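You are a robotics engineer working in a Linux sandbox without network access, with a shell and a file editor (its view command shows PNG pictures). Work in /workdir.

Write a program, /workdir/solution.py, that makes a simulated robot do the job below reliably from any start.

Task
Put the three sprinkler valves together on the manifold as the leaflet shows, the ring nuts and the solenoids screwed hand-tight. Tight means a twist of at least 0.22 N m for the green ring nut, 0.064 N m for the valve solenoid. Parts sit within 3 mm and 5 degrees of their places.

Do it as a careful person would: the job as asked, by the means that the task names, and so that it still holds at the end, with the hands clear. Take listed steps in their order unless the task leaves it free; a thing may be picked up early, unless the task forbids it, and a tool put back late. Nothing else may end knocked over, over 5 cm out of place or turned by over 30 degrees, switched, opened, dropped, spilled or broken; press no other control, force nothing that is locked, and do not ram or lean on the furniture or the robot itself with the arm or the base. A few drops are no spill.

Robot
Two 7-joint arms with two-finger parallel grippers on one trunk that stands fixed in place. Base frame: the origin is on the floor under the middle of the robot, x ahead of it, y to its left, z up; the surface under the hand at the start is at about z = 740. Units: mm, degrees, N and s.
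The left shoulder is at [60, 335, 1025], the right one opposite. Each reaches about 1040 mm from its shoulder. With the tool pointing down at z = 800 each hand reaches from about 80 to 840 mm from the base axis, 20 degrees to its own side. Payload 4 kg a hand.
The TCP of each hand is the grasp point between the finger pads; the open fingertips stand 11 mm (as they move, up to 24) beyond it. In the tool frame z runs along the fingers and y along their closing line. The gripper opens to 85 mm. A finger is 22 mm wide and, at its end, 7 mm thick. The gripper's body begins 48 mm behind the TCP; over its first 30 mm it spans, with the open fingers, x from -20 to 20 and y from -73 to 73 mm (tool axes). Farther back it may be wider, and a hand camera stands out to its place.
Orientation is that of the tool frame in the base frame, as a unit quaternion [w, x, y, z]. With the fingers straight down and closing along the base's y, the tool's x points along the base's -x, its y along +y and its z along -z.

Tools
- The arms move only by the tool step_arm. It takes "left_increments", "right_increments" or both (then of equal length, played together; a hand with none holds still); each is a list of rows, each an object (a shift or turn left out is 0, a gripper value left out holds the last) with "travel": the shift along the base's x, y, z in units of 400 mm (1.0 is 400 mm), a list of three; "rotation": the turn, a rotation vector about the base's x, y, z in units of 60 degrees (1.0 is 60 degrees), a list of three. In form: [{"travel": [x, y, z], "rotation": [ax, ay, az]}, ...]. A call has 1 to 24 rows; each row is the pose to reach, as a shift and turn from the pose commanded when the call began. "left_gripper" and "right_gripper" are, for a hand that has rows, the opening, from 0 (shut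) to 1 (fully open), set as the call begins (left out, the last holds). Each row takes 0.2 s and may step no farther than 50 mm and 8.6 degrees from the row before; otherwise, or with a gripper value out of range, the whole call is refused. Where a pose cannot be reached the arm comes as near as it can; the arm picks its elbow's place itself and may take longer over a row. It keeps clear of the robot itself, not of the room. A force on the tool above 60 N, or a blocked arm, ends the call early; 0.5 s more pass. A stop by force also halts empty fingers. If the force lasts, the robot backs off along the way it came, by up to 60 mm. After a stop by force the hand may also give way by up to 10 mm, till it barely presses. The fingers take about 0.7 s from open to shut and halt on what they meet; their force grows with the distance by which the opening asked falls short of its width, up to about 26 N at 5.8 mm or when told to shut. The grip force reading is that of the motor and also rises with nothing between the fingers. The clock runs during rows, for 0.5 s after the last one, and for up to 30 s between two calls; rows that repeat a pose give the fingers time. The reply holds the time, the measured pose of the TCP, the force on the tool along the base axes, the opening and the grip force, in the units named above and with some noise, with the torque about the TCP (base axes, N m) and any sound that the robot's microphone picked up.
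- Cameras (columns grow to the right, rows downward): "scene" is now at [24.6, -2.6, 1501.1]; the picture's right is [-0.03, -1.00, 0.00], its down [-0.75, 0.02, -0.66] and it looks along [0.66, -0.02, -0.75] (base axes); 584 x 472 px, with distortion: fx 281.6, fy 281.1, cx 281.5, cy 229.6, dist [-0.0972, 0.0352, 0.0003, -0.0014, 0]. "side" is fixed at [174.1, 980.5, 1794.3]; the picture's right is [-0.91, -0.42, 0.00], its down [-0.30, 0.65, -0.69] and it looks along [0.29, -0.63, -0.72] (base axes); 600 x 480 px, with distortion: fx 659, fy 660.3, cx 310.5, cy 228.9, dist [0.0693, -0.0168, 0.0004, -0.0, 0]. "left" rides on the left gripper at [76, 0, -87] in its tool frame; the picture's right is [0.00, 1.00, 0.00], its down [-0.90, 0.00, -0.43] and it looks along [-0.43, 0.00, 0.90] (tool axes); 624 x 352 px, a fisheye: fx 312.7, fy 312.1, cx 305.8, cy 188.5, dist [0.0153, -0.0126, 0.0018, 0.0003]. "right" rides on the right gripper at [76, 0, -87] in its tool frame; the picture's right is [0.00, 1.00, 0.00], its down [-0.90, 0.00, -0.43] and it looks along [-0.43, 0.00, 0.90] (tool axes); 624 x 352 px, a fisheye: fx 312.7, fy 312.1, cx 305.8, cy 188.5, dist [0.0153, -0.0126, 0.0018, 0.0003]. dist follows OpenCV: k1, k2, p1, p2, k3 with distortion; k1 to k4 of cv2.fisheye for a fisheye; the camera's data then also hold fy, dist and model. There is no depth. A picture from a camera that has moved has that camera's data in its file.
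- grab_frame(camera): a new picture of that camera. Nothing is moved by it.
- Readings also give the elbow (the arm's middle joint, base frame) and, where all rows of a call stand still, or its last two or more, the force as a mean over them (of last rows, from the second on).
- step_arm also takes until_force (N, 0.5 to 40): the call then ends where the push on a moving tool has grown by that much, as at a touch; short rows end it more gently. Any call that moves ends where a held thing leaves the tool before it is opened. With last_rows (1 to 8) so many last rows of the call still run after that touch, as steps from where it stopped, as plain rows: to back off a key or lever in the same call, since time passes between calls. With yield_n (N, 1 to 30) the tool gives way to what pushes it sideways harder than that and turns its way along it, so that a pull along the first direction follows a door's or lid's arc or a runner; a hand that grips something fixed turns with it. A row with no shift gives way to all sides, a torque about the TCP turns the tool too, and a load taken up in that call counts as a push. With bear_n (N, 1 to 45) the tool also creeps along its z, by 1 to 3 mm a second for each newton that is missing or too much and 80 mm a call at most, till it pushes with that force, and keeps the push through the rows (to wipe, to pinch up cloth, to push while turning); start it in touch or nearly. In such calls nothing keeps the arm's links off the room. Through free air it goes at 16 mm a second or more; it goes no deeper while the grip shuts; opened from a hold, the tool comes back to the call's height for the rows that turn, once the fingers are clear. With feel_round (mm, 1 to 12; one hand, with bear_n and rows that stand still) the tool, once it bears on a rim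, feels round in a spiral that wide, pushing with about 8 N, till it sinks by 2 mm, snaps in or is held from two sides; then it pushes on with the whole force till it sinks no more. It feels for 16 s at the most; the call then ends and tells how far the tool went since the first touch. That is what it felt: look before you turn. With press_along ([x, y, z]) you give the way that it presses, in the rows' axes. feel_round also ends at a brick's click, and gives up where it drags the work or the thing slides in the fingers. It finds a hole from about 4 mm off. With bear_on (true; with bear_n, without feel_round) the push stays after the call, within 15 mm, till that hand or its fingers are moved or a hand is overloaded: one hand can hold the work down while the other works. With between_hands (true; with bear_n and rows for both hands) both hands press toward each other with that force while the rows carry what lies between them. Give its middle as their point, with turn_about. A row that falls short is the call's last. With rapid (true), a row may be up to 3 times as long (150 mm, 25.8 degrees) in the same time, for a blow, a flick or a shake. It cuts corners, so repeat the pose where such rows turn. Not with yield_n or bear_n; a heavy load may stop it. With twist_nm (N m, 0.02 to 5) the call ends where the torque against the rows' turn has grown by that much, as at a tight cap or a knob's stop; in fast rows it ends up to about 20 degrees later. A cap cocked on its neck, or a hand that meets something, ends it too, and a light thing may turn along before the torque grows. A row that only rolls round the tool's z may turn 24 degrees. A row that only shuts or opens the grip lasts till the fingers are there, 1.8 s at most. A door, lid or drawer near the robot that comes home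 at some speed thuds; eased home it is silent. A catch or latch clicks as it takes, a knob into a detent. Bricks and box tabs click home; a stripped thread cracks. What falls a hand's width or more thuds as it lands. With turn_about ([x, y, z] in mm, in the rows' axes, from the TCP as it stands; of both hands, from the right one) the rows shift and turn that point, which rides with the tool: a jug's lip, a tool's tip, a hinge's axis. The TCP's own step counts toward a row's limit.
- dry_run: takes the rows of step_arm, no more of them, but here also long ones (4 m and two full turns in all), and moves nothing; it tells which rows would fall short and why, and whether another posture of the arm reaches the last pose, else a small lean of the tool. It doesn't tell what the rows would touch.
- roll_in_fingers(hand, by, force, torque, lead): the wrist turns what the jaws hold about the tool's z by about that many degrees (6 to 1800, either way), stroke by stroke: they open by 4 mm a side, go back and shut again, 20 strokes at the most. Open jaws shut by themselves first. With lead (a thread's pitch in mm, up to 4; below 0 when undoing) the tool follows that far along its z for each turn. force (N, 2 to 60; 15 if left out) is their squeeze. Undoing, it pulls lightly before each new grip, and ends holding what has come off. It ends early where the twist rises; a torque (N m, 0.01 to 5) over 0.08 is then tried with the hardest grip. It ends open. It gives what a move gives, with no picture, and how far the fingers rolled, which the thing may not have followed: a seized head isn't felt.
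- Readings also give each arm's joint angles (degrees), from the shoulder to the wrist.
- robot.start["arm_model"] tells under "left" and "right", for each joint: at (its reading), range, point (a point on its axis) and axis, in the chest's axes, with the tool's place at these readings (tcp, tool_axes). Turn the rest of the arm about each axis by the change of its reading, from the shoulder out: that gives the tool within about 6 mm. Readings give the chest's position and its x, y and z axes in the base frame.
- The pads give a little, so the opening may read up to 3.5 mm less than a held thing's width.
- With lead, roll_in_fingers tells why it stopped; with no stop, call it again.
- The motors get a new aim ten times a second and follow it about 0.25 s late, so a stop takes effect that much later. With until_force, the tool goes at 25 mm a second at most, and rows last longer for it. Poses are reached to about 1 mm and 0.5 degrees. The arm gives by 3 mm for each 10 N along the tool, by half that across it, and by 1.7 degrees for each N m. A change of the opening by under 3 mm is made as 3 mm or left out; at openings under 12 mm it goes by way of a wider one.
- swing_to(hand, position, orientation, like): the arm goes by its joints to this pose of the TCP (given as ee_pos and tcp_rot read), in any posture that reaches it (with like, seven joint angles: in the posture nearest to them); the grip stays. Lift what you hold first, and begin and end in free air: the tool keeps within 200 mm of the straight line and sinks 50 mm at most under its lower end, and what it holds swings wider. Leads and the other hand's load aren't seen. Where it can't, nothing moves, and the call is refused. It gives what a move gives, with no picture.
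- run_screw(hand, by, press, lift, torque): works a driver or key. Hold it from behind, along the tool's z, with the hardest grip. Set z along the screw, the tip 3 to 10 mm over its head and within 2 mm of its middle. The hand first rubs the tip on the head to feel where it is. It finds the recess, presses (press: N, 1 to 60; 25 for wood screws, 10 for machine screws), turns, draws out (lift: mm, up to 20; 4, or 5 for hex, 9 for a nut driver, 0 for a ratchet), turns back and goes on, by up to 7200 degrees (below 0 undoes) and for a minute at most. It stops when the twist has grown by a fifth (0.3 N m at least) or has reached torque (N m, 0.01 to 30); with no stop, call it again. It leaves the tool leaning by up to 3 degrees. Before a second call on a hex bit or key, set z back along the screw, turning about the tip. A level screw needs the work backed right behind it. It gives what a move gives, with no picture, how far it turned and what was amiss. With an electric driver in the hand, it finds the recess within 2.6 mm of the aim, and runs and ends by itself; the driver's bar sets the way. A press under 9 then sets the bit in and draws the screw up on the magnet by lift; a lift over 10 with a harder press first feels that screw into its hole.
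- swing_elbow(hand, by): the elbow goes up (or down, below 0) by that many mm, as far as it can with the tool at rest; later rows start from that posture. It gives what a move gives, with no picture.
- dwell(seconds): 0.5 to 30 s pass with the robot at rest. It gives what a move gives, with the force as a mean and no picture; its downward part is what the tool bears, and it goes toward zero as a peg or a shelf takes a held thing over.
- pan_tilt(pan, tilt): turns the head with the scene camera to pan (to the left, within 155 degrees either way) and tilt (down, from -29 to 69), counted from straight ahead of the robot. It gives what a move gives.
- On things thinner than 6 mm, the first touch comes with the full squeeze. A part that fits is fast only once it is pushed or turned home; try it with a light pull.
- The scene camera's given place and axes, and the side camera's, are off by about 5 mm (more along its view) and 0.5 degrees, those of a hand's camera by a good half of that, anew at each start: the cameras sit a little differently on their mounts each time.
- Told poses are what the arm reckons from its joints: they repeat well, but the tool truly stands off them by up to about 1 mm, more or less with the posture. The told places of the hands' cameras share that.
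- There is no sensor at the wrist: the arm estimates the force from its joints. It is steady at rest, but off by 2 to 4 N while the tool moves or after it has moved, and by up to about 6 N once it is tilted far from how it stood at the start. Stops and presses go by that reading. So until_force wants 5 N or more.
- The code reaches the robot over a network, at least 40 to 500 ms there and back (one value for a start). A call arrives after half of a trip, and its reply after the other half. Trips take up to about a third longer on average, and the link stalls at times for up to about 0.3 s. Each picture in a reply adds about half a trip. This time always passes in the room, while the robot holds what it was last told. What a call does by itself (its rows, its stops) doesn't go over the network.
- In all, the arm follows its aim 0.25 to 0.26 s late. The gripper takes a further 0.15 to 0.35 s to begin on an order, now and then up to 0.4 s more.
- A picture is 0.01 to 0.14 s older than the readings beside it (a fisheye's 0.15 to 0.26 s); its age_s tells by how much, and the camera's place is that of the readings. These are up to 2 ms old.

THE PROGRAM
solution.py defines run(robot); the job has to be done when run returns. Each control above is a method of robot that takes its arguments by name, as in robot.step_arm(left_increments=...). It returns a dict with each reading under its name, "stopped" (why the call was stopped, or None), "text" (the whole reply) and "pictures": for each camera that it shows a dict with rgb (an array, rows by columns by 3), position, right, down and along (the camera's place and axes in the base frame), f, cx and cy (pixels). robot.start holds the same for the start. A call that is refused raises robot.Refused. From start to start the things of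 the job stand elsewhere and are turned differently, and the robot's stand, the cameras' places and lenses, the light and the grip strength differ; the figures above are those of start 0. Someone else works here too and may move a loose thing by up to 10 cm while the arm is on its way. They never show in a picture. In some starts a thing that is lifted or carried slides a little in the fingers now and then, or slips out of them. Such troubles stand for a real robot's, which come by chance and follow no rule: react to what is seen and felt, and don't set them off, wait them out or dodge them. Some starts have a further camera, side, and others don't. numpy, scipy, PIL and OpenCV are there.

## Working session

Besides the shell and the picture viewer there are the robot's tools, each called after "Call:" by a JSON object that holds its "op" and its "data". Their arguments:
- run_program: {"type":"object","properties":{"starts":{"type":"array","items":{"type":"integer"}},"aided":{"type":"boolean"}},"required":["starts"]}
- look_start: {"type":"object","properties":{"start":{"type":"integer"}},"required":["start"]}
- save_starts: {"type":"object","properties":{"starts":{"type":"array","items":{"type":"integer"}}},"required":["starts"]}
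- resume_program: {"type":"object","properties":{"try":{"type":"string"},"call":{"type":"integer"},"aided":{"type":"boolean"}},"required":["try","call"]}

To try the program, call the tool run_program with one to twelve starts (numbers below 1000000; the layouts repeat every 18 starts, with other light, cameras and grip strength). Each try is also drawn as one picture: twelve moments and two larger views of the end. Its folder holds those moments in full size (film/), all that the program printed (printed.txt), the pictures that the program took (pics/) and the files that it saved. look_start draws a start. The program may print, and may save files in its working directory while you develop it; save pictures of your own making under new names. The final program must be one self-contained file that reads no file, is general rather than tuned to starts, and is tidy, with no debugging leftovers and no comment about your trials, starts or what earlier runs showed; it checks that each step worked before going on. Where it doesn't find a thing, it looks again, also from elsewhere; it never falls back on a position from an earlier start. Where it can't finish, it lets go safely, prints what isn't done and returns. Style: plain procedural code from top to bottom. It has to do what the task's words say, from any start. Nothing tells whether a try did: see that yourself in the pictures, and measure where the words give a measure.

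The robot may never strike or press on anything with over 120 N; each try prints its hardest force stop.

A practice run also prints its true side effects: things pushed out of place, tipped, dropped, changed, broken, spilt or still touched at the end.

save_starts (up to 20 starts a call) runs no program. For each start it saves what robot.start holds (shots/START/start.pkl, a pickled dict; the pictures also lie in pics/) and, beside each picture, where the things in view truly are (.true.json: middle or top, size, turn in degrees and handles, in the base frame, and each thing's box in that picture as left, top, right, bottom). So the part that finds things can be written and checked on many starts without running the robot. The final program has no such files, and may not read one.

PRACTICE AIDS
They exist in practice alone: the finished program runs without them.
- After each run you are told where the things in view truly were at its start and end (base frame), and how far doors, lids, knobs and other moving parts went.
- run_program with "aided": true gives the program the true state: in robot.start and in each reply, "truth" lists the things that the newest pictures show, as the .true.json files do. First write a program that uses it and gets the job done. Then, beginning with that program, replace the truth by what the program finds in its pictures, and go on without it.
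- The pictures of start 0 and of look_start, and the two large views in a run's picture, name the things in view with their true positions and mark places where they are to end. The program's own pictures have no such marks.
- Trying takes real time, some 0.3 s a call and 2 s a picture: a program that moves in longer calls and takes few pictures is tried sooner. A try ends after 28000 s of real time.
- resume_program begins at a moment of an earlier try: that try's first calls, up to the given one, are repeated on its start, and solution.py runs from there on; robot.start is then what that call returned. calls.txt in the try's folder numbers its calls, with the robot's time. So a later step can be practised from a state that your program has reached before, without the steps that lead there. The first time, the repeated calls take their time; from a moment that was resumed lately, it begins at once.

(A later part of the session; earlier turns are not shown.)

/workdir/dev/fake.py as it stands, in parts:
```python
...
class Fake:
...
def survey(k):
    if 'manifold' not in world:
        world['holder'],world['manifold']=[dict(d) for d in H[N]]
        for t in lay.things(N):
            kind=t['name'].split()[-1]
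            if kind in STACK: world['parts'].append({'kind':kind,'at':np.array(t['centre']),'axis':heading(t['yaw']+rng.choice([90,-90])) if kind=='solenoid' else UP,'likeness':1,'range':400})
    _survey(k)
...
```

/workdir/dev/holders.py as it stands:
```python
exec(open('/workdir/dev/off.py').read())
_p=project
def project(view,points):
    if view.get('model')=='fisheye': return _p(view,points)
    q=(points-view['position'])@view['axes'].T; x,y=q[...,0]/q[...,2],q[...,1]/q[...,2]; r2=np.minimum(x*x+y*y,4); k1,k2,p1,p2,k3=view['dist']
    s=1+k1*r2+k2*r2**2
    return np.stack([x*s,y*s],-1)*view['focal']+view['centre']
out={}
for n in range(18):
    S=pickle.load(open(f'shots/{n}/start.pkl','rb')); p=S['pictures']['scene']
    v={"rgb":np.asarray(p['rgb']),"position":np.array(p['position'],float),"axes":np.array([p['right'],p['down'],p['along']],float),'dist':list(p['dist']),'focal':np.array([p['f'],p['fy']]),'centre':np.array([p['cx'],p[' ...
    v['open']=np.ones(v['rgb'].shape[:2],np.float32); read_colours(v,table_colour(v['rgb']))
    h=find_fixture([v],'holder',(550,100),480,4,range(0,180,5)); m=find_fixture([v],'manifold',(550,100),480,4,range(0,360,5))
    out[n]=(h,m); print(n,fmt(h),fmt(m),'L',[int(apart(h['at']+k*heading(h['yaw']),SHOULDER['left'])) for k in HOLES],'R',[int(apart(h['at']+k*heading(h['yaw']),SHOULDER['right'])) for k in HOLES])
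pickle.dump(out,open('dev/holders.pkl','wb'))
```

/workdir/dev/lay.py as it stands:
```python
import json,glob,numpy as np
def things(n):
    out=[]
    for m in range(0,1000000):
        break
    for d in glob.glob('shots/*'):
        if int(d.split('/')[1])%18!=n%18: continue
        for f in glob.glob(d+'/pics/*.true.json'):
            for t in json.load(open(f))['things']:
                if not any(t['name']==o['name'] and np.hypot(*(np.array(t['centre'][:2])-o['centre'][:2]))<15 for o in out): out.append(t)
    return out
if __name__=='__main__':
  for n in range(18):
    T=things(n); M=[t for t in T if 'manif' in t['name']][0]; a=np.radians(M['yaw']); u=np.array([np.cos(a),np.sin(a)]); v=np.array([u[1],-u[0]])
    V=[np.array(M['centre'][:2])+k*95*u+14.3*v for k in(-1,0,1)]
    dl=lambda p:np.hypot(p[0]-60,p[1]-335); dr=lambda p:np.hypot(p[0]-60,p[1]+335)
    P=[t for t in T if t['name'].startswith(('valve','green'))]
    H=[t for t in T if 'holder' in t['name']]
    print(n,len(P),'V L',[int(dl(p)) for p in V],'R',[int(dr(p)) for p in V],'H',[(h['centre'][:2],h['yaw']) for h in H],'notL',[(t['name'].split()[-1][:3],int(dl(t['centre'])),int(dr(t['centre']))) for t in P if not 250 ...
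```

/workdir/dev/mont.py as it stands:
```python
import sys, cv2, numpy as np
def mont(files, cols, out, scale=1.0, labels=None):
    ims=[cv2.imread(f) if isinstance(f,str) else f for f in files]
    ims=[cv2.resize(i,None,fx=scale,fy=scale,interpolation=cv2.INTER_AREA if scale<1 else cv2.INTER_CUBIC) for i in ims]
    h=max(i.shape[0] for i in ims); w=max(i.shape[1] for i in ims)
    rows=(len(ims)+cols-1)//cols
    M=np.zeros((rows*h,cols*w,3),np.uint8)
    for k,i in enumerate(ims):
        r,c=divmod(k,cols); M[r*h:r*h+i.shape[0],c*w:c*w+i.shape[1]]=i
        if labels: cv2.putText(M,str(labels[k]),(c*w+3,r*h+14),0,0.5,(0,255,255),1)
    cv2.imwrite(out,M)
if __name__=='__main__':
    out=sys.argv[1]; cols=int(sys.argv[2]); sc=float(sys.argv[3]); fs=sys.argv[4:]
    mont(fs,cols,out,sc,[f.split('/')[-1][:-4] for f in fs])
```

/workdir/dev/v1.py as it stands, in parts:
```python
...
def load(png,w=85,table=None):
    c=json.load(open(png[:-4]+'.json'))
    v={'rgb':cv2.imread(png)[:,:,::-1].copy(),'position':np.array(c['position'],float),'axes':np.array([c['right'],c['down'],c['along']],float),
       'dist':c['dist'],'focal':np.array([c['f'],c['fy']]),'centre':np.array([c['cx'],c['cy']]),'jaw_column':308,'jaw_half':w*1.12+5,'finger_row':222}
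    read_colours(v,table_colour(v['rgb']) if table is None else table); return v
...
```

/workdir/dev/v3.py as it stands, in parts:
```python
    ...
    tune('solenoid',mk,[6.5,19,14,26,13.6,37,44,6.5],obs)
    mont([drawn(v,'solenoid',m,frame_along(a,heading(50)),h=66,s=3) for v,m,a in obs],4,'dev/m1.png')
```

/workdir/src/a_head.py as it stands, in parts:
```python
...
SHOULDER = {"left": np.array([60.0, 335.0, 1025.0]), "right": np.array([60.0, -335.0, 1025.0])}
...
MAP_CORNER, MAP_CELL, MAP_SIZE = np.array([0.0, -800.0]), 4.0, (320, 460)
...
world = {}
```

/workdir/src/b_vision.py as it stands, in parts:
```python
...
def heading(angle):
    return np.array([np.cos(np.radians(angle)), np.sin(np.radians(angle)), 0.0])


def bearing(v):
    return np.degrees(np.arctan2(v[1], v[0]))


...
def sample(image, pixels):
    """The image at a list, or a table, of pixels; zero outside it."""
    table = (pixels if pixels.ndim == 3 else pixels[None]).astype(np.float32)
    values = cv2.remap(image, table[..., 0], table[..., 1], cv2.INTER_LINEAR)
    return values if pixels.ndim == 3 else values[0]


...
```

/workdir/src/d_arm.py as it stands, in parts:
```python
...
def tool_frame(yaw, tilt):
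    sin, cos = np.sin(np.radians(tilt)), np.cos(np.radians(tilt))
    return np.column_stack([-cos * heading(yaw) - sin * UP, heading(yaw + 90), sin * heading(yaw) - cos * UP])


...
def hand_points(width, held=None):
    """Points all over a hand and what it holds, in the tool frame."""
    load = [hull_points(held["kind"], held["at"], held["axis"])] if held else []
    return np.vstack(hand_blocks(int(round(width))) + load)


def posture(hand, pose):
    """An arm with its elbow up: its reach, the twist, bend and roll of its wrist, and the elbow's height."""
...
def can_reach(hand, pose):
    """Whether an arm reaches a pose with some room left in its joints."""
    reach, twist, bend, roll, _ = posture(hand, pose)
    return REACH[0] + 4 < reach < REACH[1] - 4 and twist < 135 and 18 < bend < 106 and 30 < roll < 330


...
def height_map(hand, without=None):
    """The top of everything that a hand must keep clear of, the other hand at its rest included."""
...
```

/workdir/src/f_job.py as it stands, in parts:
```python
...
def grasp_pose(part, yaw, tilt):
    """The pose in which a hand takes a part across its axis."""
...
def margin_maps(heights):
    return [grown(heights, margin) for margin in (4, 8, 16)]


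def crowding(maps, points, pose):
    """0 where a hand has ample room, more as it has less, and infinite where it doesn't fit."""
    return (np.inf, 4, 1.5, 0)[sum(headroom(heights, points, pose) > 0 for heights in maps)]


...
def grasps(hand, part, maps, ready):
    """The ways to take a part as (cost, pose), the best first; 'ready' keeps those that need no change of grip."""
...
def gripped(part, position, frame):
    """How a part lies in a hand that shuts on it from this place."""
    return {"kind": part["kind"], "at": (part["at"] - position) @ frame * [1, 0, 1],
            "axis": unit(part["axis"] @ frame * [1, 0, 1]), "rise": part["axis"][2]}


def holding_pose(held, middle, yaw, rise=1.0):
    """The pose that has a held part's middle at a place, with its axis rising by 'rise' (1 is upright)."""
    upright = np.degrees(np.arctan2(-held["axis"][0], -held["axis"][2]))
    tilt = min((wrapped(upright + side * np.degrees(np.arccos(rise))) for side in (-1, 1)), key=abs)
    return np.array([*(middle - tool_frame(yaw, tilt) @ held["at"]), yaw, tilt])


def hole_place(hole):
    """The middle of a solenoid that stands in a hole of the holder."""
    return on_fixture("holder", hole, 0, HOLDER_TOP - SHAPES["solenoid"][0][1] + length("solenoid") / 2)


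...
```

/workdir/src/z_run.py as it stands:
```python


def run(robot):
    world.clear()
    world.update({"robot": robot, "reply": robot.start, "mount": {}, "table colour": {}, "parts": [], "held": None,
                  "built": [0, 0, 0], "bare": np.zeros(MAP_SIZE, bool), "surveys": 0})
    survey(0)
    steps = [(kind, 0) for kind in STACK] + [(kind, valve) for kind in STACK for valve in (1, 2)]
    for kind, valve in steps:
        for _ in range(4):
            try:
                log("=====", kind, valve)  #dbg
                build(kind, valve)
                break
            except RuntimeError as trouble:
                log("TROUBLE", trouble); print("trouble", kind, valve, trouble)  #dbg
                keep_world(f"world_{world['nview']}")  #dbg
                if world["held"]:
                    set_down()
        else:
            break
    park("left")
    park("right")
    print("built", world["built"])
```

```bash
cd /workdir; sed -i "s/keep_world(f\"world_{world\['nview'\]}\")/keep_world(f\"world_{world.get('nview')}\")/" src/z_run.py; cat > /tmp/t1.py <<'EOF'
exec(open('/workdir/dev/off.py').read())
H=pickle.load(open('/workdir/dev/holders.pkl','rb'))
part={'kind':'solenoid','at':np.array([400,0,754.]),'axis':heading(180)}
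for N in (1,4,6):
  world['holder'],world['manifold']=H[N]
  for hand in SHOULDER:
    for t in (25,40):
      p=grasp_pose(part,0,t); held=gripped(part,p[:3],tool_frame(0,t))
      out=[]
      for yaw in range(0,360,20):
        q=holding_pose(held,hole_place(-60),yaw); r=posture(hand,q)
        if 240<r[0]<740: out.append(f"{yaw}:{'OK' if can_reach(hand,q) else ''}({r[0]:.0f},{r[1]:.0f},{r[2]:.0f},{r[3]:.0f})")
      print(N,hand,t,' '.join(out))
S=pickle.load(open('shots/0/start.pkl','rb')); print([(j['range']) for j in S['arm_model']['left']['joints']] if 'joints' in S['arm_model']['left'] else S['arm_model']['left'])
EOF
python3 /tmp/t1.py
```

```text
1 left 25 0:(592,18,99,11) 20:(550,27,91,14) 40:(493,36,80,12) 60:(421,49,69,6) 80:(340,66,61,351) 100:(251,90,61,325) 200:(313,73,60,16) 220:(397,53,66,358) 240:(472,40,77,349) 260:(534,29,87,346) 280:(581,20,97,348) 300:(611,11,104,352) 320:(622,2,107,359) 340:(616,8,105,6)
1 left 40 0:(540,16,83,12) 20:(501,25,75,15) 40:(448,36,66,16) 60:(381,50,56,10) 80:(305,72,49,356) 200:(280,81,48,10) 220:(359,56,54,353) 240:(429,39,63,345) 260:(486,28,73,344) 280:(530,19,81,347) 300:(557,10,87,352) 320:(568,1,89,359) 340:(562,7,88,6)
1 right 25 0:(737,49,128,305) 140:OK(678,47,102,41) 160:OK(591,58,82,33) 180:(493,77,68,21) 200:(395,106,64,2) 220:(311,139,76,349) 240:(271,176,91,358) 260:(298,146,80,11) 280:(375,112,66,2) 300:(473,82,66,343) 320:OK(571,61,79,329) 340:OK(661,49,97,320)
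1 right 40 0:OK(696,33,103,320) 120:(708,32,108,40) 140:OK(644,39,87,41) 160:OK(566,51,69,40) 180:OK(481,70,54,32) 200:(396,102,46,16) 220:(327,141,49,1) 240:(296,176,55,360) 260:(317,148,51,1) 280:(380,110,46,348) 300:(463,76,52,330) 320:OK(549,54,66,321) 340:OK(628,41,83,319)
4 left 25 0:(661,21,112,18) 20:(614,31,100,21) 40:(550,41,86,20) 60:(471,54,74,14) 80:(381,73,65,359) 100:(285,99,67,336) 180:(267,105,69,29) 200:(363,77,64,5) 220:(454,57,72,348) 240:(536,43,84,341) 260:(603,32,97,339) 280:(654,23,110,341) 300:(686,13,120,348) 320:(698,1,125,359) 340:(689,11,121,10)
4 left 40 0:(611,18,94,17) 20:(568,27,84,22) 40:(509,38,72,24) 60:(437,52,60,20) 80:(355,75,51,8) 100:(270,108,52,347) 180:(253,114,55,17) 200:(339,80,50,356) 220:(422,56,58,342) 240:(496,40,70,337) 260:(558,29,82,337) 280:(604,20,92,342) 300:(633,10,100,349) 320:(644,1,103,359) 340:(637,9,101,9)
4 right 25 120:(710,43,114,42) 140:OK(632,50,92,36) 160:(540,64,75,27) 180:(441,87,65,11) 200:(346,119,69,353) 220:(275,153,87,348) 240:(261,168,93,6) 260:(313,132,75,12) 280:(402,99,64,357) 300:(501,72,70,338) 320:OK(597,55,84,327) 340:OK(681,45,104,320)
4 right 40 0:(705,29,109,324) 100:(725,27,118,35) 120:OK(670,34,97,38) 140:OK(600,43,78,39) 160:OK(519,58,62,35) 180:(433,82,50,24) 200:(352,118,47,6) 220:(295,156,55,357) 240:(284,170,57,2) 260:(325,134,49,359) 280:(399,96,47,343) 300:OK(485,66,57,328) 320:OK(569,48,72,322) 340:OK(644,37,89,321)
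6 left 25 0:(642,7,111,5) 20:(620,17,105,12) 40:(580,26,95,16) 60:(524,36,84,15) 80:(452,48,73,10) 100:(369,64,64,357) 120:(279,88,62,334) 220:(309,80,61,17) 240:(398,58,66,358) 260:(477,43,77,348) 280:(544,32,88,344) 300:(595,23,99,345) 320:(630,14,107,350) 340:(645,3,112,357)
6 left 40 0:(589,6,92,5) 20:(568,15,88,12) 40:(532,24,80,17) 60:(479,34,70,18) 80:(413,47,60,15) 100:(336,68,51,3) 120:(252,99,51,341) 220:(281,87,49,10) 240:(363,60,53,352) 260:(436,42,63,343) 280:(498,30,74,342) 300:(546,21,83,344) 320:(577,12,90,350) 340:(592,3,93,357)
6 right 25 160:OK(703,61,90,58) 180:OK(603,77,68,42) 200:(506,105,57,23) 220:(430,142,58,6) 240:(399,179,62,0) 260:(426,145,59,355) 280:(500,108,57,339) 300:OK(596,78,67,319) 320:OK(697,61,89,304)
6 right 40 160:OK(685,50,80,61) 180:OK(598,64,58,55) 200:OK(517,90,41,43) 220:(455,132,33,21) 240:(431,179,32,1) 260:(453,135,33,340) 280:OK(512,93,40,319) 300:OK(593,65,56,306) 320:OK(679,50,79,299)
{'at': [-1.42, 12.6, -29.42, 85.66, 6.22, 83.38, 151.8], 'range': [[-175.0, 175.0], [-126.0, 126.0], [-175.0, 175.0], [2.0, 145.0], [-175.0, 175.0], [-117.0, 117.0], [-175.0, 175.0]], 'point': [[60.0, 330.0, -128.4], [59.9, 335.4, 0.0], [105.6, 342.9, 205.3], [148.6, 338.4, 411.3], [328.2, 235.2, 387.9], [421.0, 185.4, 375.6], [420.8, 185.4, 208.1]], 'axis': [[0.0, 0.0, -1.0], [-0.0247, 0.9997, 0.0], [0.2181, 0.0054, 0.9759], [0.4576, 0.8827, -0.1072], [0.876, -0.4682, -0.1157], [0.4714, 0.8819, 0.0004], [-0.0003, 0.0006, -1.0]], 'slides': [False, False, False, False, False, False, False], 'tcp': [420.8, 185.4, 66.1], 'tool_axes': [[-1.0, -0.0013, 0.0003], [-0.0013, 1.0, 0.0006], [-0.0003, 0.0006, -1.0]]}
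```

```bash
cd /workdir; grep -i -m12 'joint\|\] *\[' runs/012_start0/printed.txt | cut -c1-220; cat > /tmp/t1.py <<'EOF'
import sys; sys.argv=['','[]']
exec(open('/workdir/dev/fake.py').read())
for N in range(18):
    rng=np.random.default_rng(N); stat=[]
    fk=Fake(pickle.load(open(f'/workdir/shots/{N%18}/start.pkl','rb')))
    world.clear(); world.update({"robot": fk, "reply": fk.start, "mount": {}, "table colour": {}, "parts": [], "held": None,"built": [4, 0, 0], "bare": np.zeros(MAP_SIZE, bool), "surveys": 0,'worker':'left'})
    survey(0); out=[]
    for p in world['parts']:
        if p['kind']!='solenoid': continue
        maps=margin_maps(height_map('left',p)); pts=hand_points(48)
        cr=[crowding(maps,pts,grasp_pose(p,bearing(s*p['axis']),t)) for s,t in ((1,0),(-1,25),(-1,40),(1,-45),(1,25))]
        out.append(f"{p['at'][:2]} ax {bearing(p['axis']):.0f} cr {cr} n {[len(grasps(h,p,maps,False)) for h in SHOULDER]}")
    print(N,' | '.join(out))
EOF
python3 /tmp/t1.py
```

```text
swing t 236.4 [465.5, -153.6, 923.8] [-0.002, 0.956, -0.293, -0.001] F [1.0, -0.3, -0.7] T [0.13, 0.21, -0.09] w 74.1 gf 0.2 stop None
[2.5, 28.7, -30.3, 97.2, 16.2, 58.5, -72.3] [258.9, -327.0, 1396.0]
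at t 245.0 [470.1, -157.8, 767.7] [-0.064, 0.934, -0.283, -0.209] F [0.8, -0.6, -0.1] T [-0.02, 0.17, -0.03] w 50.8 gf 0.0 stop None
grip t 247.9 [470.2, -157.8, 767.9] [-0.064, 0.934, -0.283, -0.208] F [0.7, -0.7, 0.3] T [-0.03, 0.15, -0.03] w 27.6 gf 25.3 stop None
lift t 250.5 [465.0, -153.7, 874.1] [-0.064, 0.934, -0.283, -0.208] F [0.9, -0.9, -2.3] T [0.11, 0.37, -0.17] w 27.6 gf 25.8 stop None
over t 256.7 [364.5, 25.4, 894.8] [-0.382, 0.596, 0.596, 0.378] F [-1.6, -2.3, -3.3] T [0.18, 0.2, -0.31] w 27.6 gf 25.5 stop None
   TEXT ["right joints allow a turn about the tool's z of: [340.0, -180.0]"] STOP None
[-25.4, 62.1, -58.5, 130.5, 68.7, -16.5, 13.8] [390.0, -495.9, 1227.0]
over2 t 258.6 [364.9, 25.4, 803.9] [-0.378, 0.596, 0.599, 0.379] F [-1.4, -1.6, -2.6] T [0.0, 0.06, -0.36] w 27.6 gf 25.9 stop None
down t 262.7 [364.8, 25.9, 783.9] [-0.379, 0.596, 0.595, 0.383] F [-1.3, -1.5, -2.1] T [0.14, 0.06, -0.16] w 27.6 gf 25.5 stop stopped in row 10 (right hand): the force on the tool changed by as much as was asked; the co
   TEXT ["right joints allow a turn about the tool's z of: [360.0, -160.0]", "stopped in row 10 (right hand): the force on the tool changed by as much as was asked; the commanded pose now lies on the row's line, as far a
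open t 265.5 [364.8, 25.8, 783.9] [-0.379, 0.596, 0.595, 0.383] F [-1.2, -1.4, -2.0] T [0.15, 0.08, -0.12] w 46.5 gf 0.2 stop None
0 [ 461. -151.] ax 146 cr [4, inf, inf, inf, inf] n [2, 4] | [404. 223.] ax -134 cr [4, 1.5, 1.5, 1.5, inf] n [5, 2] | [330. 359.] ax -120 cr [0, 0, 0, 0, 0] n [2, 1]
1 [329. 327.] ax 39 cr [inf, inf, inf, inf, inf] n [0, 0] | [268. 276.] ax 58 cr [inf, inf, inf, inf, inf] n [0, 0] | [347.  93.] ax -5 cr [inf, inf, inf, inf, inf] n [0, 0]
2 [400. 353.] ax -115 cr [1.5, 1.5, 1.5, 1.5, 1.5] n [6, 2] | [346. 173.] ax 151 cr [1.5, 1.5, 1.5, 1.5, 1.5] n [1, 11] | [649.  24.] ax -76 cr [inf, inf, inf, inf, inf] n [0, 0]
3 [218. 304.] ax -56 cr [0, 0, 0, 0, 0] n [1, 7] | [ 205. -131.] ax -94 cr [0, 0, 0, 0, 0] n [3, 2] | [315. 333.] ax 84 cr [0, 0, inf, 0, 0] n [3, 2]
4 [409. 503.] ax 80 cr [0, 0, 0, 0, 0] n [8, 1] | [425.  83.] ax -102 cr [inf, inf, inf, inf, inf] n [0, 0] | [ 474. -147.] ax -133 cr [0, 0, 0, 0, 0] n [11, 4]
5 [362. 588.] ax -51 cr [0, 0, 0, 0, 0] n [10, 0] | [243. 177.] ax -140 cr [0, 0, 0, 0, 0] n [3, 8] | [215.  42.] ax -129 cr [0, 0, 0, 0, 0] n [8, 3]
6 [380. 416.] ax 104 cr [4, inf, inf, inf, inf] n [2, 0] | [405. 579.] ax -136 cr [0, 0, 0, 0, 0] n [3, 0] | [351. 289.] ax 88 cr [inf, inf, inf, inf, inf] n [0, 0]
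7 [551. 150.] ax 3 cr [0, inf, inf, inf, inf] n [2, 4] | [ 207. -153.] ax 43 cr [0, 0, 0, 0, 0] n [12, 2] | [268.  29.] ax -68 cr [0, 0, 0, 0, 0] n [3, 8]
8 [761. 168.] ax -84 cr [inf, inf, inf, inf, inf] n [0, 0] | [453. 301.] ax -48 cr [0, inf, inf, inf, 0] n [4, 0] | [ 600. -162.] ax 146 cr [0, 0, 1.5, 0, 0] n [1, 12]
9 [280. 265.] ax 135 cr [0, 0, 0, 0, 0] n [2, 9] | [266. 167.] ax -74 cr [1.5, 1.5, 1.5, 4, 1.5] n [2, 8] | [ 354. -236.] ax 111 cr [0, 0, inf, 0, 0] n [2, 6]
10 [315. 295.] ax 168 cr [0, 0, 0, 0, 0] n [2, 9] | [607. 318.] ax 19 cr [0, 4, inf, inf, 1.5] n [5, 0] | [300.  11.] ax -148 cr [0, 0, 0, 0, 0] n [10, 3]
11 [455. 368.] ax 102 cr [4, 4, 4, 4, 4] n [10, 2] | [550. 292.] ax -90 cr [0, 0, inf, inf, 0] n [11, 2] | [762. -43.] ax 178 cr [inf, inf, inf, inf, inf] n [0, 2]
12 [690. 346.] ax -165 cr [1.5, inf, inf, inf, inf] n [2, 0] | [453.  -2.] ax -40 cr [0, 0, 0, 0, 0] n [3, 12] | [365.  20.] ax -150 cr [0, 0, 0, 0, 0] n [11, 3]
13 [426. 485.] ax 165 cr [1.5, 1.5, 1.5, 1.5, 1.5] n [5, 0] | [420. 174.] ax 5 cr [4, inf, inf, inf, 1.5] n [2, 5] | [ 357. -144.] ax 32 cr [1.5, 1.5, 1.5, 1.5, 1.5] n [12, 3]
14 [556. 484.] ax -103 cr [0, 0, 0, 0, 0] n [12, 0] | [455. 418.] ax -35 cr [0, 0, 0, 0, 0] n [5, 0] | [401.   0.] ax -33 cr [inf, inf, inf, inf, inf] n [0, 0]
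15 [227. 228.] ax -89 cr [inf, inf, inf, inf, inf] n [0, 0] | [311. 484.] ax 30 cr [0, 0, 0, 0, 1.5] n [2, 0] | [233.  64.] ax 91 cr [inf, inf, inf, inf, inf] n [0, 0]
16 [371. 525.] ax 148 cr [0, 0, 0, 0, 0] n [8, 0] | [255. -34.] ax -19 cr [0, 4, inf, inf, 0] n [4, 7] | [356.  64.] ax -67 cr [4, 4, inf, inf, 4] n [3, 11]
   LIMIT ('left', array([ 536.,  325., 1060.,    0.,    0.]), array([ 588.,    0.,   82.,    1., 1412.]), 1)
17 [273. -59.] ax -71 cr [0, 0, 0, 0, 0] n [3, 6] | [257.  58.] ax 71 cr [0, 1.5, 1.5, 4, 0] n [5, 3] | [431. -90.] ax 24 cr [0, 0, 0, 0, 0] n [12, 3]
```

```bash
cd /workdir; cat > /tmp/t1.py <<'EOF'
src=open('/workdir/dev/holders.py').read(); exec(src[:src.index('out={}')])
ims=[];lab=[]
for n,c in ((1,(300,290)),(1,(350,100)),(2,(630,30)),(4,(420,90)),(6,(370,350)),(8,(740,160)),(14,(420,10)),(15,(240,150)),(13,(420,174)),(0,(461,-130)),(7,(540,150)),(12,(680,340))):
    S=pickle.load(open(f'shots/{n}/start.pkl','rb')); best=None
    for cam in ('left','right','scene'):
        p=S['pictures'][cam]
        v={"rgb":np.asarray(p['rgb']),"position":np.array(p['position'],float),"axes":np.array([p['right'],p['down'],p['along']],float),'dist':list(p['dist']),'focal':np.array([p['f'],p['fy']]),'centre':np.array([p['cx'],p['cy']]),'model':'fisheye' if cam!='scene' else ''}
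        u=project(v,np.array([*c,750.])); d=np.linalg.norm(v['position']-[*c,750])
        if cam=='scene' or (40<u[0]<580 and 30<u[1]<190 and d<560): break
    x,y=np.meshgrid(np.arange(120,-120,-0.65),np.arange(120,-120,-0.65),indexing='ij')
    im=sample(v['rgb'],project(v,np.dstack([x+c[0],y+c[1],0*x+754])))
    ims.append((255*(im[...,::-1]/255.)**0.7).astype('uint8')); lab.append(f'{n} {cam} {c}')
mont(ims,4,'dev/m1.png',1.0,lab)
EOF
python3 /tmp/t1.py
```

```text
(no output)
```

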